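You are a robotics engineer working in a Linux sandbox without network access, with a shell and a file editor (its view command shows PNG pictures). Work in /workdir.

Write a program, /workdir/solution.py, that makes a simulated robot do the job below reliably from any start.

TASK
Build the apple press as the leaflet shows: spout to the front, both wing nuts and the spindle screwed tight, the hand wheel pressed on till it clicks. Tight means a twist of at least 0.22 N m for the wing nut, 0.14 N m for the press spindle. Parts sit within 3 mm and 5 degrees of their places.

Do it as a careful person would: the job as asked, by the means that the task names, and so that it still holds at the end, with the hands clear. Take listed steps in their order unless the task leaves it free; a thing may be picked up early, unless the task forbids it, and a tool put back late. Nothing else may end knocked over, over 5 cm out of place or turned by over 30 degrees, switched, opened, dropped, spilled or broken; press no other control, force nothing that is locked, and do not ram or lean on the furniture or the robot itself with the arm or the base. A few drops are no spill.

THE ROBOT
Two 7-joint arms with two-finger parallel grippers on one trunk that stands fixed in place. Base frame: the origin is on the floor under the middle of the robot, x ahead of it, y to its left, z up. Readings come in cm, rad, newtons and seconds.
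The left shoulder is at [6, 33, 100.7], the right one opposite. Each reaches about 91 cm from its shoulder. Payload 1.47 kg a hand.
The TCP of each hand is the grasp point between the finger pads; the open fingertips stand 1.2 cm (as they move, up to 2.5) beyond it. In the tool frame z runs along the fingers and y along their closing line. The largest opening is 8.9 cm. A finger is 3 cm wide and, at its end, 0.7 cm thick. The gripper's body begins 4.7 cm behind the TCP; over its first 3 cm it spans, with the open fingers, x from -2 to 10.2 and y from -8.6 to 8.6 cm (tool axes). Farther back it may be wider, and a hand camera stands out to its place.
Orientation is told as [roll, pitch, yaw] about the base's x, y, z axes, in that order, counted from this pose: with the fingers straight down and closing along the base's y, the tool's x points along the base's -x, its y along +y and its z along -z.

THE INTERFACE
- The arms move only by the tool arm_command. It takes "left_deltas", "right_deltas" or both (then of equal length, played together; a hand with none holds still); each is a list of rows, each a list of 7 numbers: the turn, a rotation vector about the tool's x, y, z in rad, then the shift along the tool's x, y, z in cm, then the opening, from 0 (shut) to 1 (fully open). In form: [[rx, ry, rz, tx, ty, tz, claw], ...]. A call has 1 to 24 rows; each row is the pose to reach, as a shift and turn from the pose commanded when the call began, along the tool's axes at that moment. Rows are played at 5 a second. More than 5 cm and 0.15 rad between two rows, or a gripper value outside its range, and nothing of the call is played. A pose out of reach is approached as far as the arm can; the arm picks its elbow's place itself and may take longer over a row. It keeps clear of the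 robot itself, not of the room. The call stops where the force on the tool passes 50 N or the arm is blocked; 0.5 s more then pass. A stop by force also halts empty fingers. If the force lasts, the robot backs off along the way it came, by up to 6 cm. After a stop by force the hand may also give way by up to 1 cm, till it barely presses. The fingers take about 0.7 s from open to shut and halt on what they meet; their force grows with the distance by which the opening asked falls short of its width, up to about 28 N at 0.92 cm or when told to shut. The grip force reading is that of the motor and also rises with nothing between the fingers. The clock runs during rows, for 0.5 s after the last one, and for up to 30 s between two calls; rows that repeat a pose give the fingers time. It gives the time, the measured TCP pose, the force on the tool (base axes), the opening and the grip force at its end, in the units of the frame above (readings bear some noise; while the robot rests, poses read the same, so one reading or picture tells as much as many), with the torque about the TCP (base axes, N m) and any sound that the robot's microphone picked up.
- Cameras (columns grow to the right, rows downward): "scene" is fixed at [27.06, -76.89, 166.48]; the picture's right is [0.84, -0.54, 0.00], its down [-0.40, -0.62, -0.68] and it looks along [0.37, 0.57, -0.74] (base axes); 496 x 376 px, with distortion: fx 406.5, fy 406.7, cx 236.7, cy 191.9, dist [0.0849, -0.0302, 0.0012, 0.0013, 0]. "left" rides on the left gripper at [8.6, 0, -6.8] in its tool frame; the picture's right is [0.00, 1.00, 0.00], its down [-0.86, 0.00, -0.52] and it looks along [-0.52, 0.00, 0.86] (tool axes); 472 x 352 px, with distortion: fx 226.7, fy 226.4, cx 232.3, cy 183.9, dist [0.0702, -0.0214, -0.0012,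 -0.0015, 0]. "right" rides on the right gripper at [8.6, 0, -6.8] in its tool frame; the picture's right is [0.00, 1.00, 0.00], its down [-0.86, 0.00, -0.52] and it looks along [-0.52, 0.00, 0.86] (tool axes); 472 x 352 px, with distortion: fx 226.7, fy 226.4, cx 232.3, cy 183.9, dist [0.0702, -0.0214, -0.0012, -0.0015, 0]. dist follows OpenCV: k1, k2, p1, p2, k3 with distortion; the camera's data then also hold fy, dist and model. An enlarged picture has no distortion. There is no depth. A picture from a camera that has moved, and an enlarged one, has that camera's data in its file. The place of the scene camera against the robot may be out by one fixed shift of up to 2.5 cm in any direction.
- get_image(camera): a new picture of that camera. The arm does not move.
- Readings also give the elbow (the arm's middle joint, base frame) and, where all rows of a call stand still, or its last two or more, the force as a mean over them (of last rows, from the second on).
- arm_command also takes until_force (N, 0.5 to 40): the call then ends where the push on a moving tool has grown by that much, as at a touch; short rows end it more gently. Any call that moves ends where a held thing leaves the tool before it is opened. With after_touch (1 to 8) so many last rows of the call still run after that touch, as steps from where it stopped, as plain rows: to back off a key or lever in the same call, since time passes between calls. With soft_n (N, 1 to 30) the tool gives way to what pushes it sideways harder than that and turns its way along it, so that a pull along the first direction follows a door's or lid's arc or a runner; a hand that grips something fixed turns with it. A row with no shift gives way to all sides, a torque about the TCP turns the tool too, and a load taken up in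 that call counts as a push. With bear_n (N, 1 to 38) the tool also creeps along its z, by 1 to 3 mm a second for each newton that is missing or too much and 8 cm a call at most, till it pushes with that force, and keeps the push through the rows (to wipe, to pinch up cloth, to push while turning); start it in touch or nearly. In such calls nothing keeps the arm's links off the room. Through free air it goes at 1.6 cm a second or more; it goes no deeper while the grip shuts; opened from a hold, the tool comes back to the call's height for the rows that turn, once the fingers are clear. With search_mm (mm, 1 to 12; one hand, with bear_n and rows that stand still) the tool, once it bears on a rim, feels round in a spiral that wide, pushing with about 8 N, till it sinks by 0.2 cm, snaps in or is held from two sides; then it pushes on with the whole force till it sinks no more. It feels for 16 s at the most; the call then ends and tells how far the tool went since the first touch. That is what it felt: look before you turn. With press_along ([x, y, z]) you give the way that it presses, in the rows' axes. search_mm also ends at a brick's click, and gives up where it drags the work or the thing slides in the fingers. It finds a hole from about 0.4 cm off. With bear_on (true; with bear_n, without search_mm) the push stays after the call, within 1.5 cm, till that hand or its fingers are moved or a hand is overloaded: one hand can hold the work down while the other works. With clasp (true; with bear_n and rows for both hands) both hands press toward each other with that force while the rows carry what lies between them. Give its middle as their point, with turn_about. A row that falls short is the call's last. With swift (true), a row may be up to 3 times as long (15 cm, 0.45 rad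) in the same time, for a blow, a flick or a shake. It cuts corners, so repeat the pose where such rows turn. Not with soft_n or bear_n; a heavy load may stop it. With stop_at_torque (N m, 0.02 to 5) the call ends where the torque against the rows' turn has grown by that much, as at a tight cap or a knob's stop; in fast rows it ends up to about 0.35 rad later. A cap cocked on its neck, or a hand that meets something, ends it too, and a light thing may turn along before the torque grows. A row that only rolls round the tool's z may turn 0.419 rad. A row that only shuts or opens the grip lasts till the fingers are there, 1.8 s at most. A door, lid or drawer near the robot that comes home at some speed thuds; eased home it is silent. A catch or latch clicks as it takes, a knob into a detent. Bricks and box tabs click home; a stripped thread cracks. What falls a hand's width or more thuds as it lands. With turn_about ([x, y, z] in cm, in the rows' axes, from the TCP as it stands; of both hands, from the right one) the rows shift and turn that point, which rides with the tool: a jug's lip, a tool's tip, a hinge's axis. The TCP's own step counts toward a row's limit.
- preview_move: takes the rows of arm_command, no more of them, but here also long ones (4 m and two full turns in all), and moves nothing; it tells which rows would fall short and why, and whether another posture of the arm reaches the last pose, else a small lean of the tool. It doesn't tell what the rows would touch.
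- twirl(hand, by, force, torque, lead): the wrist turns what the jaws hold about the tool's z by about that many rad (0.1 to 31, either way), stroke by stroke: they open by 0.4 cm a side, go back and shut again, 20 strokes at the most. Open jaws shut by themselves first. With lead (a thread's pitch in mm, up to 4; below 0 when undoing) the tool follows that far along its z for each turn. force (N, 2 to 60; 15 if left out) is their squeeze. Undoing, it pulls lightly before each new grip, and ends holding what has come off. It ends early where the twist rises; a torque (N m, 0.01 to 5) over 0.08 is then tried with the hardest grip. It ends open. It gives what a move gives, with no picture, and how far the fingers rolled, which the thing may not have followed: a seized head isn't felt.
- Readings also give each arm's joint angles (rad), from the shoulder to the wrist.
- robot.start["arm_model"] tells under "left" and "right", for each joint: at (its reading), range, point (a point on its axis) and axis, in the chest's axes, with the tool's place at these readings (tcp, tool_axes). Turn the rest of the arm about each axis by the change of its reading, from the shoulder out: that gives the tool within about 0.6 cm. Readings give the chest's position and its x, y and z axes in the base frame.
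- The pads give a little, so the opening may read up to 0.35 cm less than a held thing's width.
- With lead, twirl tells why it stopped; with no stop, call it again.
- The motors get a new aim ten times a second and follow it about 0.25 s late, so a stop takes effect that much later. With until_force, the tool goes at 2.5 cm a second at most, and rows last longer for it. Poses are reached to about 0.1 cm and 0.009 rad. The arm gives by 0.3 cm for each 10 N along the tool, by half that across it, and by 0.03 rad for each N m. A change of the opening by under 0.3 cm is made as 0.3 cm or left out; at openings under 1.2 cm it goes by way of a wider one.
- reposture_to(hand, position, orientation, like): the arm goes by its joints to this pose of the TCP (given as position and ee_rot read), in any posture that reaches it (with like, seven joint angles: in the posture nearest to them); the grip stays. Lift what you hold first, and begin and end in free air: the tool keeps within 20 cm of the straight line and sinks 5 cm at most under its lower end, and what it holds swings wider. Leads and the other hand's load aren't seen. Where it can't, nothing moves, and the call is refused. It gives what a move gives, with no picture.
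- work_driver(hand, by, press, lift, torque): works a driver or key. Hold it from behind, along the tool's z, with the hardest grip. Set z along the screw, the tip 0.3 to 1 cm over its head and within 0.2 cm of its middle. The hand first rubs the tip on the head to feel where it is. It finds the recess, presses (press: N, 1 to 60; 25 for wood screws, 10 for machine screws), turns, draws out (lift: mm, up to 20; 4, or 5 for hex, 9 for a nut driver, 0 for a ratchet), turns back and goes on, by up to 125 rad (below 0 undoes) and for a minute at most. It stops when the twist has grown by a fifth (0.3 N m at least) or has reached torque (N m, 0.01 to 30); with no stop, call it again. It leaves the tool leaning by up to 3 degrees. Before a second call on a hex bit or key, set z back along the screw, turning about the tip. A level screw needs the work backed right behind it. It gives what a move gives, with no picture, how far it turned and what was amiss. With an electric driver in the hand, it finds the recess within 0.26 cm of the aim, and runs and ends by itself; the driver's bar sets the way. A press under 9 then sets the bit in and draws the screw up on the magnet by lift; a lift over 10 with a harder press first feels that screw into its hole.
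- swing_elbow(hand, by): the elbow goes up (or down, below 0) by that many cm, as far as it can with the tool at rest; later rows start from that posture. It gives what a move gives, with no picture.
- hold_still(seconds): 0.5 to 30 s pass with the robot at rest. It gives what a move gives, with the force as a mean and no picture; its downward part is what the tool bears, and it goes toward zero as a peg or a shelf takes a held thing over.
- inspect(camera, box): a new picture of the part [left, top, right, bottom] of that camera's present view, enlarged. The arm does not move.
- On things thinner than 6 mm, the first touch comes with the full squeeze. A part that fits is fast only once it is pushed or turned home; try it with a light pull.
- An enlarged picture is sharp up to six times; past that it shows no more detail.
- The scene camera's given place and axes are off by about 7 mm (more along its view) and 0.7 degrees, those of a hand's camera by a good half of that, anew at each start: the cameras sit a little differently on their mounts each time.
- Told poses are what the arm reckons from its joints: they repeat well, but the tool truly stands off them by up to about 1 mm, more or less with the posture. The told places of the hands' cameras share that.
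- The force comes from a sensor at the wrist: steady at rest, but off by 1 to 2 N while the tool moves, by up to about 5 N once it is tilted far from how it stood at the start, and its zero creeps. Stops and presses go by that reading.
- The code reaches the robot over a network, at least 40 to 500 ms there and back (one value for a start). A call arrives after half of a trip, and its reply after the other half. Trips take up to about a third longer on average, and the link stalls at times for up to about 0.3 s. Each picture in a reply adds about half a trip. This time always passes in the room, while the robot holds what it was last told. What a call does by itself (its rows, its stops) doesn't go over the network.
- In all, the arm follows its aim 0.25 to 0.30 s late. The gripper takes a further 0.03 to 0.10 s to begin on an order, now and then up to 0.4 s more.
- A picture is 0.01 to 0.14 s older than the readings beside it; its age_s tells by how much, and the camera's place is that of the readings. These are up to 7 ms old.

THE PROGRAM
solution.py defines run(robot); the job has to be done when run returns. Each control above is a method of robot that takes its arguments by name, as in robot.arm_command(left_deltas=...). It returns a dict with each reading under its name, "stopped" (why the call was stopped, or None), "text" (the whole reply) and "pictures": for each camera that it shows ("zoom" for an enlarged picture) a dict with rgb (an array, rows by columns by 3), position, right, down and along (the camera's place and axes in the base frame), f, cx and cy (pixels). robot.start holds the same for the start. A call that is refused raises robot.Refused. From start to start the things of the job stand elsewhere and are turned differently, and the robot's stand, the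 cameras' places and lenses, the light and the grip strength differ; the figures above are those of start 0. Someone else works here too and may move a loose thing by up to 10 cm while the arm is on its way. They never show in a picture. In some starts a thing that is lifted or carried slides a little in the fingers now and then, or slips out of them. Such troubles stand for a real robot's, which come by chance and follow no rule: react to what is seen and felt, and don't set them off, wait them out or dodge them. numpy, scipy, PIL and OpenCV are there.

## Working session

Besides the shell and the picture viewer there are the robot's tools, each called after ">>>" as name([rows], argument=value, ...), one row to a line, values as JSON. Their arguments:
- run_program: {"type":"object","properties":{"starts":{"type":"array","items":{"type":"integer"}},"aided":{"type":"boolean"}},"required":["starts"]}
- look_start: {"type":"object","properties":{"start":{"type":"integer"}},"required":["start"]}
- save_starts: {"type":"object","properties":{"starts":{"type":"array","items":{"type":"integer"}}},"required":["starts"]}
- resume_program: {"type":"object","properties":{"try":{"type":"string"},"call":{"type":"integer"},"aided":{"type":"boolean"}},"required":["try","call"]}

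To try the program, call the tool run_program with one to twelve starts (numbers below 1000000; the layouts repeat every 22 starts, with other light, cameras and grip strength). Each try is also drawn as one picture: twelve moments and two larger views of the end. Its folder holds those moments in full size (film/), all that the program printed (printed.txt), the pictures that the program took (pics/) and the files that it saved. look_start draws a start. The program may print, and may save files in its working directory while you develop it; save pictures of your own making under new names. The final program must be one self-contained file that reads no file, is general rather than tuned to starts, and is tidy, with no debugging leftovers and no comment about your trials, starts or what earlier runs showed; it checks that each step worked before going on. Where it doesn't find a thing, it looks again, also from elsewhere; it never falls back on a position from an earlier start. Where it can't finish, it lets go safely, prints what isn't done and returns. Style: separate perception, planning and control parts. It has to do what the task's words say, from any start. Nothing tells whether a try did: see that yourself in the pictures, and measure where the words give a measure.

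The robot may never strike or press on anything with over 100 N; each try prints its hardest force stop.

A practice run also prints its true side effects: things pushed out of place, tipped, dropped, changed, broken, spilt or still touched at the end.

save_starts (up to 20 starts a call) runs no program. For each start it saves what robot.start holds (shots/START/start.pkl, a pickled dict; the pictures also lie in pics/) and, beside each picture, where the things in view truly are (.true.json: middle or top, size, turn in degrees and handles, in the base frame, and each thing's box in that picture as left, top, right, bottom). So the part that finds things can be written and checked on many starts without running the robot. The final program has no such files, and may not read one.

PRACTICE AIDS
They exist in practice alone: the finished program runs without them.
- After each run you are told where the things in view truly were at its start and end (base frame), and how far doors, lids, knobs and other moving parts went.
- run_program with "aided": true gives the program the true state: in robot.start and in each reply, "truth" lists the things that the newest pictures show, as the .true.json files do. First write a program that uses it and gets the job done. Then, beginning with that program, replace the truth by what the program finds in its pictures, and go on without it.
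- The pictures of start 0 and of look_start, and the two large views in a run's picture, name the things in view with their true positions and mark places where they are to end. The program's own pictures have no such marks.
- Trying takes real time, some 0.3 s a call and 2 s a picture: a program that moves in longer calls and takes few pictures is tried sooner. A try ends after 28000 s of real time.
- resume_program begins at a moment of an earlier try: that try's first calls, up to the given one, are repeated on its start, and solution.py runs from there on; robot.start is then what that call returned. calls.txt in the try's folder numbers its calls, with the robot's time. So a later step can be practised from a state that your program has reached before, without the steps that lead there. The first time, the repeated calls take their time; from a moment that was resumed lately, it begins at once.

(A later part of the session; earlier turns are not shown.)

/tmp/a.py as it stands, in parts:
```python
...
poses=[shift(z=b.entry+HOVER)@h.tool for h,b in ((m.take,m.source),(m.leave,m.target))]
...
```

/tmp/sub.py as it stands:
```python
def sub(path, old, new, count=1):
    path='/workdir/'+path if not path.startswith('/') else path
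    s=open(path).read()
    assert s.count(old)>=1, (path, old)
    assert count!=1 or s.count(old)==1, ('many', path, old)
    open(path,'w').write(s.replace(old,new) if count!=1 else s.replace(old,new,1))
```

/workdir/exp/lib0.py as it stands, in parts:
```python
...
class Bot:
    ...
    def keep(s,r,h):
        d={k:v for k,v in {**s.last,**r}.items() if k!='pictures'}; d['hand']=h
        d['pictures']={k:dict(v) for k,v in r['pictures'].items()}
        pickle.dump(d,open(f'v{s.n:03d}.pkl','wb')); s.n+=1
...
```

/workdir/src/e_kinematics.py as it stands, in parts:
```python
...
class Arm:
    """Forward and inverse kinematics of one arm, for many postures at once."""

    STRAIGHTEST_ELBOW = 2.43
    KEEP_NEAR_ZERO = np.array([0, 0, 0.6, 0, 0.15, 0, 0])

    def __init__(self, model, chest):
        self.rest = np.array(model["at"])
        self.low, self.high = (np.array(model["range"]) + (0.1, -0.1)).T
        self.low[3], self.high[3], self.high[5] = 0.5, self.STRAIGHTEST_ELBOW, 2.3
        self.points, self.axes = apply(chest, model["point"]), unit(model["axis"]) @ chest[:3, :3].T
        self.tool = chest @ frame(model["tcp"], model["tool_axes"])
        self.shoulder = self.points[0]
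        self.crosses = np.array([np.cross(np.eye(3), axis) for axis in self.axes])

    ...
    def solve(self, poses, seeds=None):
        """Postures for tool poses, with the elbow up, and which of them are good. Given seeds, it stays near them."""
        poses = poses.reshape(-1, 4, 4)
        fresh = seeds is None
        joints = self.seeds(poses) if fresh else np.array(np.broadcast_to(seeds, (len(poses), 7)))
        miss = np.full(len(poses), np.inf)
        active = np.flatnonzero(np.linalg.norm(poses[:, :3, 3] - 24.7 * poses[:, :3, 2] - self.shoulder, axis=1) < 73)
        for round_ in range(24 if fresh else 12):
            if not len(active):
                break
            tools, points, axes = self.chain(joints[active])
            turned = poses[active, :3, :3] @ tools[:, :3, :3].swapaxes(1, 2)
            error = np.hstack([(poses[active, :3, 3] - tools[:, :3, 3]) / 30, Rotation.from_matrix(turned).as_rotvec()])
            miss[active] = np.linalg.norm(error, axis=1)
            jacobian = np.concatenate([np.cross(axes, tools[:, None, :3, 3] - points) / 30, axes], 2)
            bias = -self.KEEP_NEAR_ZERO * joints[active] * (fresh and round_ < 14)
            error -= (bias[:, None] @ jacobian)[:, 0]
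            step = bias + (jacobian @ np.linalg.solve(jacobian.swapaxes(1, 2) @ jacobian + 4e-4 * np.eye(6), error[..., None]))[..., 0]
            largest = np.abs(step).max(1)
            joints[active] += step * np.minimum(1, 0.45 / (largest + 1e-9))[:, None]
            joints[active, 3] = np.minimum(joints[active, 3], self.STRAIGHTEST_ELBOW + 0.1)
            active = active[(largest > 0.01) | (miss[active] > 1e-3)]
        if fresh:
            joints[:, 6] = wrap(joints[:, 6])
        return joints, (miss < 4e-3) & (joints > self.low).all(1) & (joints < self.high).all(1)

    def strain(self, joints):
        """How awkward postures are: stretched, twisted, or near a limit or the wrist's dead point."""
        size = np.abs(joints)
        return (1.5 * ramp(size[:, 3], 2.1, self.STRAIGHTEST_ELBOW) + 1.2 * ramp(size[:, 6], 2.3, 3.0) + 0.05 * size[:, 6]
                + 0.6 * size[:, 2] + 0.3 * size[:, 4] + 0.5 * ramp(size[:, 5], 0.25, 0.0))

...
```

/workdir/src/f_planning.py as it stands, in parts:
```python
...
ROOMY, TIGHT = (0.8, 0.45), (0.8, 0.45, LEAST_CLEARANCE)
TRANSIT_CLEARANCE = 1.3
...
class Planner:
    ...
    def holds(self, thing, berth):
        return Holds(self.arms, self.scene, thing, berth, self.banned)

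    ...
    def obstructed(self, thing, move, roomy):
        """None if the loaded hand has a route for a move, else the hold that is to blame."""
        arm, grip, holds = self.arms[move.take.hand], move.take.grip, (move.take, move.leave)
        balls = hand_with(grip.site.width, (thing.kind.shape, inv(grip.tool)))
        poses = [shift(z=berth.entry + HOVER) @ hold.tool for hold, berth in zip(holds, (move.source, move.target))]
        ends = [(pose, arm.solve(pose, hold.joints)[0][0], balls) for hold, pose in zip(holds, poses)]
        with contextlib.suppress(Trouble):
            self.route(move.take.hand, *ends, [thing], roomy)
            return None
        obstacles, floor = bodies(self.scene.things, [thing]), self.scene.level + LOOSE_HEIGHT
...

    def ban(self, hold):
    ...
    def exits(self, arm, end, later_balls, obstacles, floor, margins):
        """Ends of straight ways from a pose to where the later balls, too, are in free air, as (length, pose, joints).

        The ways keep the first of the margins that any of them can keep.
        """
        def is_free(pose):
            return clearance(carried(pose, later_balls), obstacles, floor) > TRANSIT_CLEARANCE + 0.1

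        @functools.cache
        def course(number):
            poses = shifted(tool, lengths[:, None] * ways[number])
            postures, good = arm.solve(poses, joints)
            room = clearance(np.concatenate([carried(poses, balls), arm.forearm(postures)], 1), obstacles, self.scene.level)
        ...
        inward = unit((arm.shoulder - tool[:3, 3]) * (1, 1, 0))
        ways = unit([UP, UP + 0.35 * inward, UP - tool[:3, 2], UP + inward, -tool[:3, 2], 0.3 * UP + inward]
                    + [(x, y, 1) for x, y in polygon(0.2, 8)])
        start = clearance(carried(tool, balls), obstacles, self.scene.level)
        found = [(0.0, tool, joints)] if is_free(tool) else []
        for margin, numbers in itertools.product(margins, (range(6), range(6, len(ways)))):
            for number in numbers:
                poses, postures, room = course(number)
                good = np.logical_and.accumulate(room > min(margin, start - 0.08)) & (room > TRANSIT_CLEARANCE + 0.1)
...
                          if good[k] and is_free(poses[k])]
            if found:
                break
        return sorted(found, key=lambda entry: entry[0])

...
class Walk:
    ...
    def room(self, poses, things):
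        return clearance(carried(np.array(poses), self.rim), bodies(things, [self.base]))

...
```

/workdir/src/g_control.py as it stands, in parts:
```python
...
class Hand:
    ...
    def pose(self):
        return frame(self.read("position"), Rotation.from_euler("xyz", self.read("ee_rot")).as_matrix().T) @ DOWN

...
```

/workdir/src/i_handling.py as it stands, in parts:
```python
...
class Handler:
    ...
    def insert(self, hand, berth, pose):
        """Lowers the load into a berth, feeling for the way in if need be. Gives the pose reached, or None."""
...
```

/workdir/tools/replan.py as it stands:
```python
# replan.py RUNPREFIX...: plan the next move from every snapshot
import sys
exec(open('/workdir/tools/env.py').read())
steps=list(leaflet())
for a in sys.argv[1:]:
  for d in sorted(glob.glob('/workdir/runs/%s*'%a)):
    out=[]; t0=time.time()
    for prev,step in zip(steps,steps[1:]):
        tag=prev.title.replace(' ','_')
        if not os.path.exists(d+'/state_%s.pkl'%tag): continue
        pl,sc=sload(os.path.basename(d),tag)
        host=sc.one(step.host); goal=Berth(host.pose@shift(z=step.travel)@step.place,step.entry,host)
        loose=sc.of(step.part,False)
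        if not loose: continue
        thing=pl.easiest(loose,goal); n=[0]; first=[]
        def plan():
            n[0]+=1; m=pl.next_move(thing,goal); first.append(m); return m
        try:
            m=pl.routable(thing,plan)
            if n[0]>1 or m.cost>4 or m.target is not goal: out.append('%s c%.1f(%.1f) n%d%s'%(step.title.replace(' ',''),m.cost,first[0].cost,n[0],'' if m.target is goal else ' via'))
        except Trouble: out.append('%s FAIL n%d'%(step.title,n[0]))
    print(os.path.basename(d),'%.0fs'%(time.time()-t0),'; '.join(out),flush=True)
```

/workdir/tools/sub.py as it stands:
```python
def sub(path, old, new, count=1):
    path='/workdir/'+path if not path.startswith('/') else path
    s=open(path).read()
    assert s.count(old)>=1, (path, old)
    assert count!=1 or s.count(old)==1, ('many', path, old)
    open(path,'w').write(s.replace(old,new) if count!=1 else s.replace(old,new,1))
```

```bash
cd /workdir && python3 - <<'E'
import sys; sys.path.insert(0,'tools')
from sub import sub
sub('src/f_planning.py','''        The ways keep the first of the margins that any of them can keep.
''','''        The ways keep the first of the margins that any of them can keep. Roomy ones end well before they have to.
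''')
sub('src/f_planning.py','''                good = np.logical_and.accumulate(room > min(margin, start - 0.08)) & (room > TRANSIT_CLEARANCE + 0.1)
                found += [(lengths[k] + 0.8 * number, poses[k], postures[k]) for k in (3, 7, 13, 19, 27, 35, 45)
                          if good[k] and is_free(poses[k])]
''','''                last = np.logical_and.accumulate(room > min(margin, start - 0.08)).sum() - (4 if margins is ROOMY else 1)
                found += [(lengths[k] + 0.8 * number, poses[k], postures[k]) for k in (3, 7, 13, 19, 27, 35, last)
                          if 0 <= k <= last and room[k] > TRANSIT_CLEARANCE + 0.1 and is_free(poses[k])]
''')
sub('src/f_planning.py','''        return holds[np.argmax([(not self.exits(arm, end, balls, obstacles, floor, ROOMY)) + 0.1 * end[1][3] for end in ends])]
''','''        headroom = [max([pose[2, 3] for _, pose, _ in self.exits(arm, end, balls, obstacles, floor, ROOMY)], default=0)
                    for end in ends]
        return holds[np.argmin(headroom)]
''')
sub('src/e_kinematics.py','''    STRAIGHTEST_ELBOW = 2.43
''','''    STRAIGHT_ELBOW, FOLDED_ELBOW = 0.5, 2.43
''')
sub('src/e_kinematics.py','''= 0.5, self.STRAIGHTEST_ELBOW, 2.3''','''= self.STRAIGHT_ELBOW, self.FOLDED_ELBOW, 2.3''')
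sub('src/e_kinematics.py','''self.STRAIGHTEST_ELBOW + 0.1)''','''self.FOLDED_ELBOW + 0.1)''')
sub('src/e_kinematics.py','''2.1, self.STRAIGHTEST_ELBOW)''','''2.1, self.FOLDED_ELBOW)''')
sub('src/e_kinematics.py','''How awkward postures are: stretched, twisted,''','''How awkward postures are: cramped, twisted,''')
E
python3 /tmp/a.py | cut -c1-200 | tail -12; (timeout 500 python3 tools/replan.py 041 037 > /tmp/r1.txt 2>&1 &) ; timeout 500 python3 tools/replan.py 040 034; sleep 40; cat /tmp/r1.txt
```

```text
0.2 [59.914 19.724 95.514] 3 [ 58.873 -13.157  91.898]
0.3 [59.914 19.724 95.514] 3 [ 58.873 -13.157  91.898]
0 [59.914 19.724 95.514] 3 [ 58.924 -13.131  91.888] 9
1 [59.914 19.724 95.514] 3 [ 59.031 -13.107  91.426] 9
2 [59.914 19.724 95.514] 3 [ 58.596 -13.391  92.815] 9
3 [59.914 19.724 95.514] 3 [ 58.879 -13.049  92.365] 9
4 [59.914 19.724 95.514] 3 [ 59.034 -13.114  90.928] 8
5 [59.914 19.724 95.514] 3 [ 58.732 -13.218  92.34 ] 9
6 [59.914 19.724 95.514] 3 [ 58.848 -13.111  92.295] 9
7 [59.914 19.724 95.514] 3 [ 58.911 -13.093  91.832] 9
8 [59.914 19.724 95.514] 3 [ 59.059 -13.03   91.404] 9
9 [59.914 19.724 95.514] 3 [ 58.738 -13.178  92.86 ] 9
040_start25 55s baskethoop c11.1(11.1) n1 via; secondwingnut c3.4(3.4) n1 via
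040_start26 52s spindle c9.7(9.7) n1
040_start27 56s stave7 c4.3(4.3) n1; firstwingnut c9.5(9.5) n1; secondwingnut c6.8(6.8) n1 via
040_start29 42s baskethoop c4.7(4.7) n1
040_start30 61s crossbeam c0.0(0.0) n1 via; secondwingnut c7.2(7.2) n1 via; spindle c8.9(8.9) n1
040_start32 50s secondwingnut c5.1(5.1) n1 via
034_start10 40s secondwingnut c5.2(5.2) n1 via
034_start11 79s juicepan c0.1(0.1) n1 via; secondspacer c7.1(7.1) n1; secondwingnut c4.2(4.2) n1 via; spindle c5.3(5.3) n1 via
034_start8 63s crossbeam c0.0(0.0) n1 via; secondwingnut c8.6(8.6) n1 via; spindle c8.9(8.9) n1
041_start31 60s spindle c10.7(10.7) n1
041_start33 76s juicepan c0.1(6.1) n2 via; secondwingnut c4.2(4.2) n1 via; spindle c5.7(5.7) n1 via
041_start45 23s juicepan c1.7(1.0) n2; stave 7 FAIL n2
041_start47 50s baskethoop c11.1(11.1) n1 via; secondwingnut c3.4(3.4) n1 via
037_start22 58s juicepan c0.1(0.1) n1 via; stave8 c5.6(4.9) n2; secondwingnut c6.2(6.2) n1 via
037_start23 47s juicepan c1.7(1.0) n2
037_start24 64s baskethoop c7.9(7.9) n1 via; firstwingnut c8.7(8.7) n1; secondwingnut c4.8(4.8) n1 via; spindle c8.9(8.9) n1
037_start28 55s stave6 c4.8(4.8) n1; stave7 c5.0(5.0) n1; baskethoop c7.7(7.7) n1 via; spindle c0.1(0.1) n1 via
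```

```bash
cd /workdir && sed -n 1,125p src/d_finding.py; sed -n 14,256p src/c_fitting.py
```

```text
# ======================================================================================
# Perception: finding the table and the things on it
# ======================================================================================

LEAST_MERIT, FAINT_MERIT = 0.48, 0.38


@dataclass(eq=False)
class Thing:
    """A part, a rack or a holder; it moves along with its `host`."""
    kind: Kind
    pose: np.ndarray
    placed: bool = False
    host: "Thing" = None

    @property
    def body(self):
        return self.kind.shape, self.pose

    @property
    def middle(self):
        return apply(self.pose, self.kind.shape.middle)


def bodies(things, but=()):
    return [thing.body for thing in things if thing not in but]


def nearest_twin(kind, pose, other):
    """Of the poses that look the same as a pose, the one that is turned the least against another."""
    return min((pose @ twin for twin in kind.twins), key=lambda twin: gap(twin, other)[1])


def white_balance(pictures):
    """Gains that turn the commonest near-grey colour of the pictures, the table's, into TABLE_GREY."""
    pixels = np.vstack([cv2.blur(np.asarray(p["rgb"], np.float32), (4, 4))[::4, ::4].reshape(-1, 3) for p in pictures])
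    logs = np.log(pixels[pixels.min(1) > 50])
    hue, centre = logs - logs.mean(1, keepdims=True), np.zeros(3)
    for window in (0.25, 0.15, 0.08, 0.05, 0.05):
        near = np.linalg.norm(hue - centre, axis=1) < window
        centre = np.median(hue[near], axis=0)
    return TABLE_GREY / np.exp(centre + np.median(logs[near].mean(1)))


def table_outline(views, level):
    """The convex outline of the grey table top, as far as the views show it."""
    step, corner = 0.5, np.array([25.0, -110.0])
    cells = corner + step * np.stack(np.mgrid[:170, :400], -1)
    points = np.dstack([cells, np.full(cells.shape[:2], level)])
    grey = np.max([sample(v.tint("table"), v.project(points)) * v.covers(points) for v in views], axis=0)
    mask = cv2.morphologyEx((grey > 0.7).astype(np.uint8), cv2.MORPH_OPEN, np.ones((5, 5), np.uint8))
    _, labels, stats, _ = cv2.connectedComponentsWithStats(mask, connectivity=4)
    top = cells[labels == 1 + np.argmax(stats[1:, cv2.CC_STAT_AREA])].astype(np.float32)
    return cv2.approxPolyDP(cv2.convexHull(top), 0.5, True)[:, 0].astype(float)


class Evidence:
    """What one view says for or against a kind of part, leaving aside the things that are known."""

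    def __init__(self, view, kind, others):
        self.view, self.kind, self.others = view, kind, others
        self.known = view.grown(view.silhouettes(list(others) + view.riders), 0.4)
        self.tint = view.tint(kind.colour)
        self.fresh, self._bounds = self.tint * (1 - self.known), {}

    def bounds(self, step):
        if step not in self._bounds:
            self._bounds[step] = self.view.grown(self.fresh, step / 2), self.view.grown(self.fresh, -step / 2)
        return self._bounds[step]

    def scores(self, pose, offsets, step):
        """For shifts of a pose that are `step` apart, how well the colour and the edges agree."""
        view, (most, least) = self.view, self.bounds(step)
        faces, around = view.faces(self.kind, pose, limit=48), view.surround(self.kind.shape, pose, 0.35)
        if min(len(faces), len(around)) < 3:
            return np.zeros(len(offsets))
        colour = (sample(most, view.project(faces + offsets[:, None])).mean(1)
                  - sample(least, view.project(around + offsets[:, None])).mean(1))
        scores, near = 0.5 * colour, colour >= 0.6 * colour.max()
        if colour.max() > 0.15:
            scores[near] += sweep(view, self.kind.shape, pose, offsets[near], step).mean(1)
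        return scores

    def guesses(self, stance, period, cells, step):
        """Likely poses of a part that rests in a stance at one of the cells, as (score, pose)."""
        view, shape, found = self.view, self.kind.shape, []
        middle = apply(stance, shape.middle)
        stance = shift(-middle[0], -middle[1]) @ stance
        footprint = apply(stance, shape.points)[:, :2]
        radius = np.linalg.norm(footprint, axis=1).max()
        coloured = np.unique(np.floor(footprint[shape.colours == self.kind.colour] / 0.8), axis=0)
        cells = cells[view.covers(cells + UP * middle[2], 10)]
        window = 1 + 2 * int(radius / view.scale)
        share = sample(cv2.blur(self.bounds(step)[0], (window, window)), view.project(cells + UP * middle[2]))
        cells = cells[share > max(len(coloured) * 0.2 / (2 * radius) ** 2, 0.35 * share.max(initial=0))]
        tiles = np.floor(cells[:, :2] / max(12.0, 2 * radius)) @ (1, 1000)
        for tile in np.unique(tiles):
            spots = cells[tiles == tile]
            centre, best = spots.mean(0), []
            for yaw in np.linspace(0, period, 1 + int(period * radius / (1.5 * step)), endpoint=False):
                pose = shift(*centre) @ turn(z=yaw) @ stance
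                scores = self.scores(pose, spots - centre, step)
                best += [(scores[k], shift(*spots[k] - centre) @ pose) for k in np.argsort(-scores)[:40:2]]
            found += distinct(best, shape, 0.4 * radius, 6)
        return found

    def sharpen(self, pose, period, step):
        """The best pose on a finer grid round a guess."""
        middle, offsets = apply(pose, self.kind.shape.middle), lattice(step / 3, step, step, 0)
        yaws = np.arange(-3, 4) * 0.4 * step / self.kind.shape.extent if period else [0]
        poses = [about(middle, turn(z=yaw)) @ pose for yaw in yaws]
        scores = np.array([self.scores(p, offsets, step / 3) for p in poses])
        k, j = np.unravel_index(np.argmax(scores), scores.shape)
        return shift(*offsets[j]) @ poses[k]

    def colour(self, pose):
        """How much of the part's colour lies inside its outline, less how much lies just outside."""
        view = self.view
        faces, around = view.faces(self.kind, pose, self.others), view.surround(self.kind.shape, pose, 0.4)
        inside = sample(view.grown(self.tint, 0.1), view.project(faces)).sum() / max(len(faces), 5)
        return inside - sample(self.fresh, view.project(around)).sum() / max(len(around), 5)


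class View:
    """An undistorted picture, the true pose of its camera and the things that ride in front of it."""

    def __init__(self, picture, pose, riders=(), balance=1.0, distance=48.0):
        self.rgb = np.asarray(picture["rgb"], np.float32) * np.float32(balance)
        self.f, self.centre = picture["f"], np.array([picture["cx"], picture["cy"]])
        self.size = np.array(self.rgb.shape[1::-1])
        self.riders, self.scale = list(riders), distance / self.f
        self.place(pose)
        self._smooth, self._flow, self._tints = {}, {}, {}

    def place(self, pose):
        self.pose, self.back, self.eye = pose, inv(pose), pose[:3, 3]

    def project(self, points):
        p = apply(self.back, points)
        return self.centre + self.f * p[..., :2] / np.maximum(p[..., 2:], 1e-3)

    def covers(self, points, border=4):
        pixels = self.project(points)
        return (pixels > border).all(-1) & (pixels < self.size - 1 - border).all(-1)

    def pixel_size(self, point):
        return max(apply(self.back, point)[2], 1.0) / self.f

    def smooth(self, blur):
        blur = max(0.8, round(2 * blur) / 2)
        if blur not in self._smooth:
            self._smooth[blur] = cv2.GaussianBlur(self.rgb, (0, 0), blur)
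        return self._smooth[blur]

    def blurred(self, image, length, least=0.7):
        return cv2.GaussianBlur(image, (0, 0), max(least, length / self.scale))

    def grown(self, image, length):
        """The picture with its bright parts grown, or shrunk, by a length in cm."""
        width = 1 + 2 * int(min(abs(length) / self.scale + 0.5, 20))
        return (cv2.dilate if length > 0 else cv2.erode)(image, np.ones((width, width), np.uint8))

    def flow(self, blur):
        """Per pixel, the doubled direction of the colour gradient: length 1 at an edge, 0 on a plain face."""
        blur = max(1.0, round(2 * blur) / 2)
        if blur not in self._flow:
            image = self.smooth(max(0.8, 0.5 * blur))
            dx, dy = (cv2.Sobel(image, cv2.CV_32F, *order, scale=0.125) for order in ((1, 0), (0, 1)))
            xx, yy, xy = (dx * dx).sum(2), (dy * dy).sum(2), (dx * dy).sum(2)
            faint = (4.0 / max(1.0, 0.5 * blur)) ** 2
            flow = np.dstack([xx - yy, 2 * xy]) / (xx + yy + faint)[..., None]
            self._flow[blur] = cv2.GaussianBlur(flow, (0, 0), 0.5 * blur)
        return self._flow[blur]

    def tint(self, colour):
        """Per pixel, from 0 to 1, how much it looks like a material."""
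        if not self._tints:
            logs = np.log(self.smooth(1.0) / TABLE_GREY + 0.03)
            red, yellow, light = logs[..., 0] - logs[..., 1], logs[..., 1] - logs[..., 2], logs.mean(2)
            grey = ramp(np.hypot(red, yellow), 0.2, 0.1)
            plain = np.log(self.rgb.mean(2) + 12)
            busy = self.blurred(np.abs(self.blurred(plain, 0.05) - self.blurred(plain, 0.14, 1.4)), 0.12)
            self._tints = {
                "table": grey * ramp(light, -0.9, -0.6),
                "blue": ramp(yellow, -0.06, -0.16),
                "steel": grey * ramp(busy - np.percentile(busy, 35), 0.005, 0.022),
                "green": ramp(red, -0.08, -0.2),
                "red": ramp(red, 0.25, 0.45) * ramp(red - 2 * yellow, 0, 0.25),
                "brown": ramp(red, 0.12, 0.25) * ramp(light, -0.1, -0.35) * ramp(yellow - red, 0.2, 0.0),
                "wood": ramp(yellow, 0.08, 0.17) * ramp(yellow, 0.75, 0.55) * ramp(red, -0.05, 0.03) * ramp(light, -0.8, -0.5),
                "brass": ramp(yellow, 0.2, 0.4) * ramp(yellow - red, 0.1, 0.25)}
        return self._tints[colour]

    def in_sight(self, shape, pose, local, others):
        """Which of a shape's own points lie in the picture and are hidden by nothing."""
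        points = apply(pose, local)
        seen = self.covers(points)
        seen[seen] = ~shape.hides(local[seen], apply(inv(pose), self.eye))
        middle = apply(pose, shape.middle) - self.eye
        for other, at in itertools.chain(self.riders, others):
            to_other = apply(at, other.middle) - self.eye
            along = np.clip(to_other @ middle / (middle @ middle), 0, 1)
            if seen.any() and np.linalg.norm(to_other - along * middle) < other.extent + along * shape.extent:
                back = inv(at)
                seen[seen] = ~other.hides(apply(back, points[seen]), apply(back, self.eye))
        return seen

    def contour(self, shape, pose, others=(), limit=2000):
        """The visible outline and creases of a shape: points and tangents in the base frame."""
        rows = shape.edges
        sight = apply(inv(pose), self.eye) - rows[:, :3]
        a, b = (sight * rows[:, 6:9]).sum(1) > 0, (sight * rows[:, 9:12]).sum(1) > 0
        rows = thinned(rows[(a ^ b) | (a & (rows[:, 12] > 0))], limit)
        rows = moved_rows(pose, rows[self.in_sight(shape, pose, rows[:, :3], others), :6])
        return rows[:, :3], rows[:, 3:]

    def faces(self, kind, pose, others=(), limit=200):
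        """Points on the visible faces of a part that have its main colour."""
        shape = kind.shape
        facing = (unit(apply(inv(pose), self.eye) - shape.points) * shape.skin[:, 3:]).sum(1) > 0.25
        local = thinned(shape.points[facing & (shape.colours == kind.colour)], limit)
        return apply(pose, local[self.in_sight(shape, pose, local, others)])

    def silhouettes(self, bodies):
        """1 where the picture shows one of the bodies, else 0."""
        mask = np.zeros(self.size[::-1], np.uint8)
        for shape, pose in bodies:
            for solid in shape.solids:
                corners = apply(pose, solid.corners)
                if apply(self.back, corners)[:, 2].min() > 2:
                    pixels = np.clip(self.project(corners), -4000, 4000).round().astype(np.int32)
                    cv2.fillConvexPoly(mask, cv2.convexHull(pixels), 1)
        return mask

    def surround(self, shape, pose, distance, limit=48):
        """Points that lie a distance outside a shape's outline in the picture."""
        lines, _ = cv2.findContours(self.grown(self.silhouettes([(shape, pose)]), distance), cv2.RETR_EXTERNAL,
                                    cv2.CHAIN_APPROX_NONE)
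        pixels = thinned(np.vstack([np.zeros((0, 2))] + [line[:, 0] for line in lines]), limit)
        depth = apply(self.back @ pose, shape.middle)[2]
        return apply(self.pose, depth * np.column_stack([(pixels - self.centre) / self.f, np.ones(len(pixels))]))

    def across(self, points, tangents):
        """Pixels of contour points and the unit normals of the contour there."""
        pixels = self.project(points)
        along = unit(self.project(points + 0.01 * tangents) - pixels)
        return pixels, along[:, ::-1] * (-1, 1)

    def nearest_edges(self, pixels, normals, reach):
        """Offset along each normal to the best edge within `reach` pixels, and that edge's strength (0 to 1)."""
        step = max(0.6, reach / 8)
        offsets = step * np.arange(-10, 11)
        image, along = self.smooth(0.6 * step), normals[:, ::-1] * (1, -1)
        line = pixels[:, None] + offsets[:, None] * normals[:, None]
        strips = [sample(image, line + side * max(1.5, step) * along[:, None]) for side in (-1, 0, 1)]
        profile = sum(strips) / 3
        slope = np.linalg.norm(profile[:, 2:] - profile[:, :-2], axis=2)
        askew = np.linalg.norm(strips[2] - strips[0], axis=2)[:, 2:-2] * step / max(1.5, step)
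        left, mid, right = slope[:, :-2], slope[:, 1:-1], slope[:, 2:]
        strength = mid / (mid + 8.0 + 2 * askew) * ((mid >= left) & (mid > right))
        best = np.argmax(strength * np.sqrt(np.sqrt(mid)) * np.exp(-(offsets[2:-2] / reach) ** 2), axis=1)
        pick = np.arange(len(pixels)), best
        fine = 0.5 * (left[pick] - right[pick]) / np.minimum(left[pick] - 2 * mid[pick] + right[pick], -1e-6)
        return offsets[2:-2][best] + step * np.clip(fine, -0.5, 0.5), strength[pick]

    def measure(self, shape, pose, reach, others, centre):
        """Per contour point: its miss (cm), its weight, and the miss's change with a small shift and turn."""
        points, tangents = self.contour(shape, pose, others)
        if len(points) < 3:
            return np.zeros(0), np.zeros(0), np.zeros((0, 6))
        pixels, normals = self.across(points, tangents)
        pixel = self.pixel_size(points.mean(0))
        offset, strength = self.nearest_edges(pixels, normals, max(2.0, reach / pixel))
        p = apply(self.back, points)
        plane = np.column_stack([normals, -(normals * p[:, :2]).sum(1) / p[:, 2]]) @ self.pose[:3, :3].T
        return offset * p[:, 2] / self.f, strength, np.hstack([plane, np.cross(points - centre, plane)])


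def sample(image, pixels):
    """The picture's values at pixels that are given in an array of any shape."""
    flat = np.asarray(pixels, np.float32).reshape(-1, 2)
    sheet = np.pad(flat, ((0, 256 - len(flat) % 256), (0, 0))).reshape(-1, 256, 2)
    values = cv2.remap(image, sheet, None, cv2.INTER_LINEAR, borderMode=cv2.BORDER_REPLICATE)
    return values.reshape((-1,) + image.shape[2:])[:len(flat)].reshape(pixels.shape[:-1] + image.shape[2:])


@dataclass
class Fit:
    pose: np.ndarray
    support: float
    count: int


def freedom(shifts, turns, axes=EYE):
    """How far a pose may be off: spreads of shift (cm) and turn (rad) along the axes of a frame."""
    spreads = np.zeros((6, 6))
    spreads[:3, :3], spreads[3:, 3:] = axes[:3, :3] * shifts, axes[:3, :3] * turns
    return spreads


ON_LEVEL = freedom((1, 1, 0), (0, 0, 0.3))
NEAR_LEVEL = freedom((1, 1, 0.05), (0, 0, 0.01))
AS_LEFT = freedom((1, 1, 0), (0, 0, 0.03))
NEAR_UPRIGHT = freedom((1, 1, 1), (0.02, 0.02, 0.3))
ON_AXIS = freedom((0.04, 0.04, 0.5), (0, 0, 0.3))


def reaches(first, last=0.06):
    return np.geomspace(max(first, last), last, 4 + int(2.5 * np.log2(max(first, last) / last)))


def weigh(miss, strength, reach, pixel):
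    scale = max(0.5 * reach, 0.7 * pixel)
    return strength ** 2 / (1 + (miss / scale) ** 2) ** 2 / (4 * scale) ** 2


def fit(views, shape, pose, spreads=ON_LEVEL, reach=0.4, others=(), centre=None):
    """Moves a pose, as far as `spreads` allows, till the shape's contour lies on the pictures' edges."""
    anchor = shape.middle if centre is None else centre
    total = np.zeros(6)
    for window in reaches(reach):
        middle = apply(pose, anchor)
        normal, pull = np.eye(6), -total
        for view in views:
            miss, strength, change = view.measure(shape, pose, window, others, middle)
            weight, change = weigh(miss, strength, window, view.pixel_size(middle)), change @ spreads
            normal += change.T @ (change * weight[:, None])
            pull += change.T @ (weight * miss)
        step = np.linalg.solve(normal, pull)
        total += step
        move = spreads @ step
        pose = shift(*move[:3]) @ about(middle, turn(*move[3:])) @ pose
    return Fit(pose, *support(views, shape, pose, others))


def support(views, shape, pose, others=(), fixed=(0, 0, 0)):
    """The share of the visible contour that lies on an edge, and the number of its points.

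    Points that tell only of the direction `fixed` do not count.
    """
    hits, count, middle = 0.0, 0.0, apply(pose, shape.middle)
    for view in views:
        miss, strength, change = view.measure(shape, pose, 0.08, others, middle)
        tolerance, weights = max(0.06, view.pixel_size(middle)), 1 - (unit(change[:, :3]) @ fixed) ** 2
        hits += (weights * np.clip(2.5 * strength - 0.5, 0, 1) * np.exp(-(miss / tolerance) ** 4)).sum()
        count += weights.sum()
    return hits / max(count, 8), count


def sweep(view, shape, pose, offsets, step, others=(), limit=150):
    """Per shift of a pose and per contour point, from -1 to 1, how well it follows an edge of the picture."""
    points, tangents = view.contour(shape, pose, others, limit)
    if len(points) < 8:
        return np.zeros((len(offsets), 1))
    _, normals = view.across(points, tangents)
    doubled = np.column_stack([normals[:, 0] ** 2 - normals[:, 1] ** 2, 2 * normals[:, 0] * normals[:, 1]])
    flow = view.flow(min(8.0, 0.8 * step / view.pixel_size(points.mean(0))))
    pixels = view.project(points + offsets[:, None])
    return (sample(flow, pixels) * doubled).sum(2) * ((pixels > 0) & (pixels < view.size)).all(2)


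def lattice(step, *halves):
    axes = [step * np.arange(-int(half / step), int(half / step) + 1) for half in halves]
    return np.stack(np.meshgrid(*axes, indexing="ij"), -1).reshape(-1, len(halves))
```

```bash
cd /workdir && sed -n 1,196p src/b_parts.py
```

```text
# ======================================================================================
# Catalogue: the parts of the press and the hand
# ======================================================================================

POST_X, POST_TOP, ROD_TOP, BASE_TOP = 10.76, 9.5, 17.9, 1.29
PAN_FLOOR, DISC_FACE, DISC_TOP, SLOT_RADIUS, SLOT_FLOOR = 0.4, 1.8, 3.2, 4.9, 0.6
STAVE_LENGTH, SPACER_LENGTH, BEAM_TOP, BUSH_TOP = 7.5, 4.0, 2.4, 3.2
THREAD_LENGTH, COLLAR_TOP, PIN_TOP, HOLDER_FLOOR = 5.4, 7.0, 8.22, 0.5
HOOP_RECESS, HUB_TOP = 1.4, 2.6
BEAM_LEVEL, NUT_SLIDE, SPINDLE_SLIDE, SNAP_DEPTH = POST_TOP + SPACER_LENGTH, 1.25, 4.4, 0.12
FLIP = turn(x=PI)


@dataclass
class Site:
    """A place where the jaws can close on a part: across the y of `at`, coming along its -z or askew of it.

    The fingertips reach one of the `depths` beyond it; askew, the pads may stand off sideways by `offsets`.
    With `sink`, they are lowered that much more, so as to sweep the table as they shut.
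    """
    at: np.ndarray
    width: float
    depths: tuple
    cost: float = 0.0
    askew: float = 90 * DEG
    offsets: tuple = (0, 0.5, 0.95)
    sink: float = 0.0


@dataclass
class Kind:
    """A kind of thing.

    `stances` are the ways it can rest on the table, each with the range of yaws that change its outline much;
    `spins` are turns about its own axis that show only in details, and `twins` are turns that leave it the same.
    `tipped` lists leaning poses from which it falls upright when it is let go.
    """
    name: str
    shape: Shape
    colour: str
    stances: list
    twins: list = field(default_factory=lambda: [EYE])
    sites: list = field(default_factory=list)
    count: int = 1
    spins: list = field(default_factory=list)
    tipped: list = field(default_factory=list)

    @property
    def steady(self):
        """The stances in which it may be set down for a while, each with the range of yaws that differ."""
        return {"pan": [(EYE, 2 * PI)], "hoop": [(EYE, PI)], "disc": [(EYE, PI / 4)], "plate": self.stances[:1],
                "spacer": self.stances[:1], "stave": self.stances[:1], "nut": self.stances[:1]}.get(self.name, self.stances)


def turns(count, flips=False):
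    return [turn(z=2 * PI * k / count) @ flip for k in range(count) for flip in ([EYE, flips] if flips is not False else [EYE])]


def spins(period, step=3):
    return [turn(z=a * DEG) for a in np.arange(0, period, step)]


def on_side(height, lean=0.0):
    return shift(z=height) @ turn(x=PI / 2 - lean)


def base_kind():
    solids = [Solid("green", 0, BASE_TOP, outline=rectangle(13, 9.5, 1.95, 5), bevel=(0, 0.15))]
    for side in (-1, 1):
        post = shift(side * POST_X)
        solids += [Solid("green", BASE_TOP, 1.9, 1.19, bevel=(0, 0.3), at=post),
                   Solid("steel", BASE_TOP, POST_TOP, 0.9, at=post), Solid("steel", POST_TOP, ROD_TOP, 0.37, at=post)]
        solids += [Solid("green", BASE_TOP, 2.47, 0.46, bevel=(0, 0.3), at=shift(side * x, y))
                   for x, y in ((1.52, -8.55), (7.1, 4.97))]
    label = line_mark(rectangle(3.0, 1.13), BASE_TOP, 0.2, shift(8.54, -7.84))
    sites = [Site(shift(side * POST_X, 0, POST_TOP - 1.2) @ spin, 1.8, (1.4,), 0.0, 45 * DEG, (0,))
             for side in (-1, 1) for spin in turns(24)[:12]]
    return Kind("base", Shape(solids, 0.4, [label]), "green", [(EYE, PI)], sites=sites, spins=turns(2))


def pan_kind():
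    solids = [Solid("white", 0, 2.19, 8.0, 7.69), Solid("blue", 2.19, 2.4, 8.0, 7.69),
              Solid("white", PAN_FLOOR, 1.1, 0.8, bevel=(0, 0.2)),
              Solid("white", 7.9, 11.2, 0.6, at=shift(z=0.84) @ turn(x=PI / 2))]
    shape = Shape(solids + [Solid("white", 0, PAN_FLOOR, 7.9)], 0.4, drawn=solids)
    sites = [Site(spin @ shift(0, 7.77, 1.5), 0.47, (0.85, 0.6, 0.35), askew=40 * DEG) for spin in turns(24)]
    sites += [Site(shift(0, -10.8, 0.84) @ turn(z=PI / 2), 1.2, (0.5,), 30.0, 40 * DEG, (0,))]
    return Kind("pan", shape, "blue", [(EYE, 0)], sites=sites, spins=spins(360))


def slot(k):
    return turn(z=k * PI / 4) @ shift(0, SLOT_RADIUS, SLOT_FLOOR)


def disc_kind():
    solids = [Solid("wood", 0, DISC_FACE, 6.3, bevel=(0, 0.08)), Solid("wood", DISC_FACE, DISC_TOP, 1.58, bevel=(0, 0.1))]
    slots = [line_mark(rectangle(1.62, 0.42), DISC_FACE - SLOT_FLOOR, 0.25, slot(k)) for k in range(8)]
    sites = [Site(shift(z=2.55) @ turn(z=k * PI / 12), 3.16, (0.6, 0.35), askew=45 * DEG) for k in range(3)]
    return Kind("disc", Shape(solids, 0.3, slots), "wood", [(EYE, 0)], turns(8), sites, spins=spins(45))


def stave_kind():
    twins = turns(2, about((0, 0, STAVE_LENGTH / 2), FLIP))
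    end = edge_rows(spread((1.57, -0.3, 0.03), (1.57, 0.3, 0.03), 0.15), (0, 1, 0), (1, 0, 0), -UP, True)
    shape = Shape([Solid("wood", 0, STAVE_LENGTH, outline=rectangle(1.6, 0.4, 0.1), bevel=(0.1, 0.1))], 0.2,
                  [moved_rows(twin, end) for twin in twins])
    sites = [Site(shift(z=6.3), 0.8, (1.0, 0.5)),
             Site(shift(z=6.4) @ turn(z=PI / 2), 3.2, (0.9, 0.4, 0.1), 0.8, offsets=(0, 0.5, -0.8, -1.2))]
    stances = [(on_side(0.4), PI), (on_side(1.6) @ turn(z=PI / 2), PI), (EYE, PI)]
    return Kind("stave", shape, "wood", stances, twins, sites, 8)


def hoop_kind():
    wall, flange = Solid("red", 0, 1.62, 6.02, 5.8), Solid("red", HOOP_RECESS, 1.62, 6.0, 4.7)
    lugs = [Solid("red", 0.2, 1.4, outline=rectangle(0.8, 1.05, 0.1), bevel=(0.08, 0.08), at=spin @ shift(0, 6.75)) for spin in turns(2)]
    opening = flange.edges(0.3)
    opening = opening[(np.hypot(opening[:, 0], opening[:, 1]) < 5) & (opening[:, 12] > 0)]
    shape = Shape([wall, flange] + lugs, 0.3, [opening], [Solid("red", 0, 1.62, 6.02)] + lugs)
    sites = [Site(shift(0, y, 1.0) @ turn(z=PI / 2), 1.6, (0.8, 0.5, 0.25), 0.5, 50 * DEG) for y in (7.1, 7.7)]
    sites += [Site(turn(z=a * DEG) @ shift(0, 5.34, 1.0), 1.45, (0.8, 0.4), 3.0, 50 * DEG) for a in range(30, 151, 15)]
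    return Kind("hoop", shape, "red", [(EYE, 0)], turns(2), sites, spins=spins(180))


def plate_kind():
    solids = [Solid("wood", 0, 1.18, 4.35, bevel=(0.1, 0.1)), Solid("wood", 1.18, 6.1, 1.59, bevel=(0, 0.2)),
              Solid("steel", 6.1, 6.2, 1.04)]
    return Kind("plate", Shape(solids, 0.25), "wood", [(EYE, 0), (on_side(3.92, 29.5 * DEG) @ shift(z=-0.3), 2 * PI)],
                turns(24), [Site(shift(z=4.8), 3.18, (1.3, 0.7))])


def spacer_kind():
    ends = [round_mark(0.54, 0, 0.15, at) for at in (shift(z=SPACER_LENGTH), FLIP)]
    shape = Shape([Solid("brass", 0, SPACER_LENGTH, 1.09)], 0.15, ends)
    return Kind("spacer", shape, "brass", [(EYE, 0), (on_side(1.09), PI)],
                turns(24, about((0, 0, SPACER_LENGTH / 2), FLIP)),
                [Site(shift(z=3.0), 2.18, (1.0, 0.5), offsets=(0, 0.5, -0.7))], 2)


def beam_kind():
    solids = [block("green", (-12.6, 12.6), (-1.7, 1.7), (0, BEAM_TOP)), Solid("brass", BEAM_TOP, BUSH_TOP, 1.4)]
    marks = [round_mark(0.65, BUSH_TOP, 0.2)]
    marks += [round_mark(r, BEAM_TOP, 0.2, shift(side * POST_X)) for side in (-1, 1) for r in (0.7, 0.41)]
    return Kind("beam", Shape(solids, 0.35, marks), "green", [(EYE, PI)], turns(2),
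                [Site(shift(z=1.5), 3.4, (1.2, 0.7), askew=40 * DEG)])


def nut_kind():
    wing = [(0.8, 0.27), (1.95, 0.77), (2.25, 1.87), (1.72, 2.24), (0.8, 1.37)]
    solids = [Solid("steel", 0, 1.32, 0.9, 0.52)]
    solids += [Solid("steel", -0.17, 0.17, outline=wing, at=spin @ turn(x=PI / 2)) for spin in turns(2)]
    rolls = [turn(z=-17.5 * DEG), turn(z=17.5 * DEG)]
    sites = [Site(shift(z=1.87) @ turn(z=PI / 2), 4.5, (1.2, 0.7, 0.5, 0.35), offsets=(0, 0.5, -0.5, -0.7, -0.9))]
    sites += [Site(roll @ shift(z=2.2) @ turn(z=PI / 2) @ turn(y=side * PI / 2), 4.4, (0.74,), 2.0, 0, sink=0.4)
              for roll in rolls for side in (-1, 1)]
    sites += [Site(shift(z=1.32), 1.8, (0.85,), 30.0, 0)]
    stances = [(EYE, PI)] + [(on_side(0.9) @ roll, 2 * PI) for roll in [EYE] + rolls]
    return Kind("nut", Shape(solids, 0.1), "steel", stances, turns(2), sites, 2, tipped=[about((0, 0.9, 0), turn(x=-32 * DEG))])


def spindle_kind():
    solids = [Solid("steel", 0, THREAD_LENGTH, 0.56, bevel=(0.2, 0)),
              Solid("steel", THREAD_LENGTH, COLLAR_TOP, outline=polygon(1.4, 12), at=turn(z=PI / 12)),
              Solid("steel", COLLAR_TOP, PIN_TOP, 0.49, bevel=(0, 0.12))]
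    around = np.pad(polygon(1.0, 16), ((0, 0), (0, 1)))
    ridges = [edge_rows(0.6 * around + UP * z, np.cross(UP, around), around, around, True) for z in np.arange(0.2, 5.1, 0.3)]
    sites = [Site(shift(z=COLLAR_TOP - 0.8), 2.7, (0.9, 0.5), offsets=(0, 0.5, -0.5, -0.9)),
             Site(shift(z=COLLAR_TOP + 0.75), 0.98, (0.5,), 1.5, offsets=(0, 1.2)),
             Site(shift(z=THREAD_LENGTH - 1.7), 1.16, (0.5,), 2.0, offsets=(0, -0.9))]
    stances = [(on_side(0.55, 8.5 * DEG), 2 * PI)]
    return Kind("spindle", Shape(solids, 0.15, ridges), "steel", stances, turns(12), sites, spins=spins(30, 5))


def wheel_kind():
    solids = [Solid("red", 0, 1.0, 4.57, 3.77, bevel=(0.23, 0.23)), Solid("red", 0, HUB_TOP, 1.3, bevel=(0, 0.23))]
    solids += [Solid("red", 1.2, 3.9, 0.3, at=spin @ shift(z=0.55) @ turn(y=PI / 2)) for spin in turns(5)]
    sites = [Site(shift(z=1.8) @ turn(z=k * 14.4 * DEG), 2.6, (0.7, 0.4), askew=45 * DEG) for k in range(5)]
    return Kind("wheel", Shape(solids, 0.25), "red", [(EYE, 0)], turns(5), sites, spins=spins(72, 4))


def rack_slots(rack):
    return [rack @ shift(4.6 * (i - 1.5), y, 0.6) for i in range(4) for y in (-3.2, 3.2)]


KINDS = {kind.name: kind for kind in (
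    base_kind(), beam_kind(), pan_kind(), disc_kind(), hoop_kind(), wheel_kind(), plate_kind(),
    Kind("rack", Shape([block("brown", (-9.5, 9.5), (-5, 5), (0, 1.8))], 0.4), "brown", [(EYE, PI)], turns(2)),
    stave_kind(),
    Kind("holder", Shape([Solid("brown", 0, 2.8, 2.2)], 0.2, [round_mark(0.65, 2.8, 0.2)]), "brown", [(EYE, 0)]),
    spacer_kind(), spindle_kind(), nut_kind())}

FULL_OPENING = 8.88
CAMERA_MOUNT = shift(8.63, 0, -6.8) @ turn(y=-31.25 * DEG) @ turn(z=PI / 2)
```

```bash
cd /workdir
sed -n '/^def thinned/,/^class Shape/p' src/a_geometry.py | head -120; sed -n '/^class Shape/,$p' src/a_geometry.py
```

```text
def thinned(rows, limit):
    return rows[np.linspace(0, len(rows) - 1, min(limit, len(rows))).astype(int)]


def rectangle(half_x, half_y, corner=0.0, facets=1):
    """Outline of a rectangle, anticlockwise, with its corners cut or rounded."""
    points = []
    for k, (sx, sy) in enumerate(((1, 1), (-1, 1), (-1, -1), (1, -1))):
        for a in np.linspace(0, PI / 2, facets + 1 if corner else 1) + k * PI / 2:
            points.append((sx * (half_x - corner) + corner * np.cos(a), sy * (half_y - corner) + corner * np.sin(a)))
    return np.array(points)


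def polygon(radius, sides):
    a = np.arange(sides) * 2 * PI / sides
    return radius * np.column_stack([np.cos(a), np.sin(a)])


def edge_rows(points, tangent, normal_a, normal_b, crease):
    """Edge samples as rows of: point, tangent, the two faces' normals, and 1 if it shows as a crease."""
    columns = [np.broadcast_to(c, points.shape) for c in (points, tangent, normal_a, normal_b)]
    return np.hstack(columns + [np.full((len(points), 1), float(crease))])


def moved_rows(pose, rows):
    """Rows that begin with a point and go on with directions, taken into another frame."""
    out = rows.copy()
    for k in range(0, rows.shape[1] - 2, 3):
        out[:, k:k + 3] = rows[:, k:k + 3] @ pose[:3, :3].T
    out[:, :3] += pose[:3, 3]
    return out


def line_mark(outline, z, spacing, at=EYE):
    """Edge samples of a closed outline that is drawn on, or sunk into, an upward face."""
    corners = np.column_stack([outline, np.full(len(outline), z)])
    rows = [edge_rows(spread(a, b, spacing), unit(b - a), UP, UP, True)
            for a, b in zip(corners, np.roll(corners, -1, axis=0))]
    return moved_rows(at, np.vstack(rows))


def round_mark(radius, z, spacing, at=EYE):
    around = np.pad(polygon(1.0, max(20, int(2 * PI * radius / spacing))), ((0, 0), (0, 1)))
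    return moved_rows(at, edge_rows(around * radius + UP * z, np.cross(UP, around), UP, UP, True))


class Solid:
    """A ring, a disc or a convex outline, drawn out along z from `low` to `high`."""

    def __init__(self, colour, low, high, radius=None, bore=0.0, outline=None, bevel=(0.0, 0.0), at=EYE):
        self.colour, self.low, self.high, self.bore, self.bevel = colour, low, high, bore, bevel
        self.at, self.back, self.round = at, inv(at), outline is None
        self.outline = polygon(radius, 72) if self.round else np.asarray(outline, float)
        sides = unit(np.roll(self.outline, -1, axis=0) - self.outline)
        self.normals = np.column_stack([sides[:, 1], -sides[:, 0]])
        self.offsets = (self.normals * self.outline).sum(1)
        self.radius = np.linalg.norm(self.outline, axis=1).max()
        self.middle = apply(at, (0, 0, (low + high) / 2))
        self.extent = np.hypot(self.radius, (high - low) / 2)
        self.corners = apply(at, [(*p, z) for p in thinned(self.outline, 24) for z in (low, high)])

    def distance(self, points):
        """Signed distance of points that are given in the part's frame."""
        p = apply(self.back, points)
        if self.round:
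            r = np.hypot(p[:, 0], p[:, 1])
            side = np.maximum(r - self.radius, self.bore - r) if self.bore else r - self.radius
        else:
            side = (p[:, :2] @ self.normals.T - self.offsets).max(1)
        end = np.maximum(self.low - p[:, 2], p[:, 2] - self.high)
        return np.where((side > 0) & (end > 0), np.hypot(side, end), np.maximum(side, end))

    def hides(self, points, eye, shrink):
        """Which of the lines from the points to the eye pass through the solid."""
        p = apply(self.back, points)
        d = apply(self.back, eye) - p
        dz = np.where(np.abs(d[:, 2]) < 1e-9, 1e-9, d[:, 2])
        ta, tb = (self.low + shrink - p[:, 2]) / dz, (self.high - shrink - p[:, 2]) / dz
        enter, leave = np.maximum(np.minimum(ta, tb), 0), np.minimum(np.maximum(ta, tb), 1)
        p, d = p[:, :2], d[:, :2]
        if self.round:
            nearest = np.clip(-(p * d).sum(1) / ((d * d).sum(1) + 1e-12), enter, np.maximum(enter, leave))
            r = [np.linalg.norm(p + t[:, None] * d, axis=1) for t in (nearest, enter, leave)]
            through = r[0] < self.radius - shrink
            if self.bore:
                through &= np.maximum(r[1], r[2]) > self.bore + shrink
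            return through & (enter < leave)
        rate = d @ self.normals.T
        rate[np.abs(rate) < 1e-9] = 1e-9
        t = (self.offsets - shrink - p @ self.normals.T) / rate
        enter = np.maximum(enter, np.where(rate < 0, t, -np.inf).max(1))
        return enter < np.minimum(leave, np.where(rate > 0, t, np.inf).min(1))

    def _walls(self):
        """The outline and, for a ring, the bore: (corners, outward normals of the sides, bevels)."""
        yield self.outline, self.normals, self.bevel
        if self.bore:
            yield self.outline * self.bore / self.radius, -self.normals, (0.0, 0.0)

    def edges(self, spacing):
        rows = []
        for corners, normals, (foot, top) in self._walls():
            corners, normals = (np.pad(a, ((0, 0), (0, 1))) for a in (corners, normals))
            skip = max(1, min(3, int(spacing / np.linalg.norm(corners[1] - corners[0])))) if self.round else 1
            for k, (a, b, n) in enumerate(zip(corners, np.roll(corners, -1, axis=0), normals)):
                upright = spread(a + UP * (self.low + foot), a + UP * (self.high - top), spacing)
                rows.append(edge_rows(upright, UP, n, normals[k - 1], n @ normals[k - 1] < 0.5))
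                if k % skip:
                    continue
                along, tangent = spread(a, b, spacing), unit(b - a)
                for z, out, bevel in ((self.low, -UP, foot), (self.high, UP, top)):
                    if bevel:
                        slope = unit(n + out)
                        rows.append(edge_rows(along + UP * z - out * bevel, tangent, n, slope, False))
                        rows.append(edge_rows(along + UP * z - n * bevel, tangent, slope, out, False))
                    else:
                        rows.append(edge_rows(along + UP * z, tangent, n, out, True))
        return moved_rows(self.at, np.vstack(rows))

    def skin(self, spacing):
class Shape:
    """A rigid thing made of solids, with the edges that a camera can see on it."""

    def __init__(self, solids, spacing, marks=(), drawn=None):
        self.solids, self.spacing = solids, spacing
        drawn = solids if drawn is None else drawn
        self.edges = np.vstack([np.zeros((0, 13))] + [s.edges(spacing) for s in drawn] + list(marks))
        skins = [s.skin(min(2 * spacing, max(0.5, s.extent / 3))) for s in solids]
        colours = np.concatenate([[s.colour] * len(k) for s, k in zip(solids, skins)])
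        skin = np.vstack(skins)
        outside = self.distance(skin[:, :3]) > -0.05
        self.skin, self.colours = skin[outside], colours[outside]
        self.points = self.skin[:, :3]
        self.middle = (self.points.min(0) + self.points.max(0)) / 2
        self.half = self.points.max(0) - self.middle + 0.1
        self.extent = np.linalg.norm(self.points - self.middle, axis=1).max()

    def distance(self, points):
        return np.min([s.distance(points) for s in self.solids], axis=0)

    def hides(self, points, eye, shrink=0.02):
        hidden = np.zeros(len(points), bool)
        for solid in self.solids:
            hidden |= solid.hides(points, eye, max(solid.bevel) * 0.6 + shrink)
        return hidden
```

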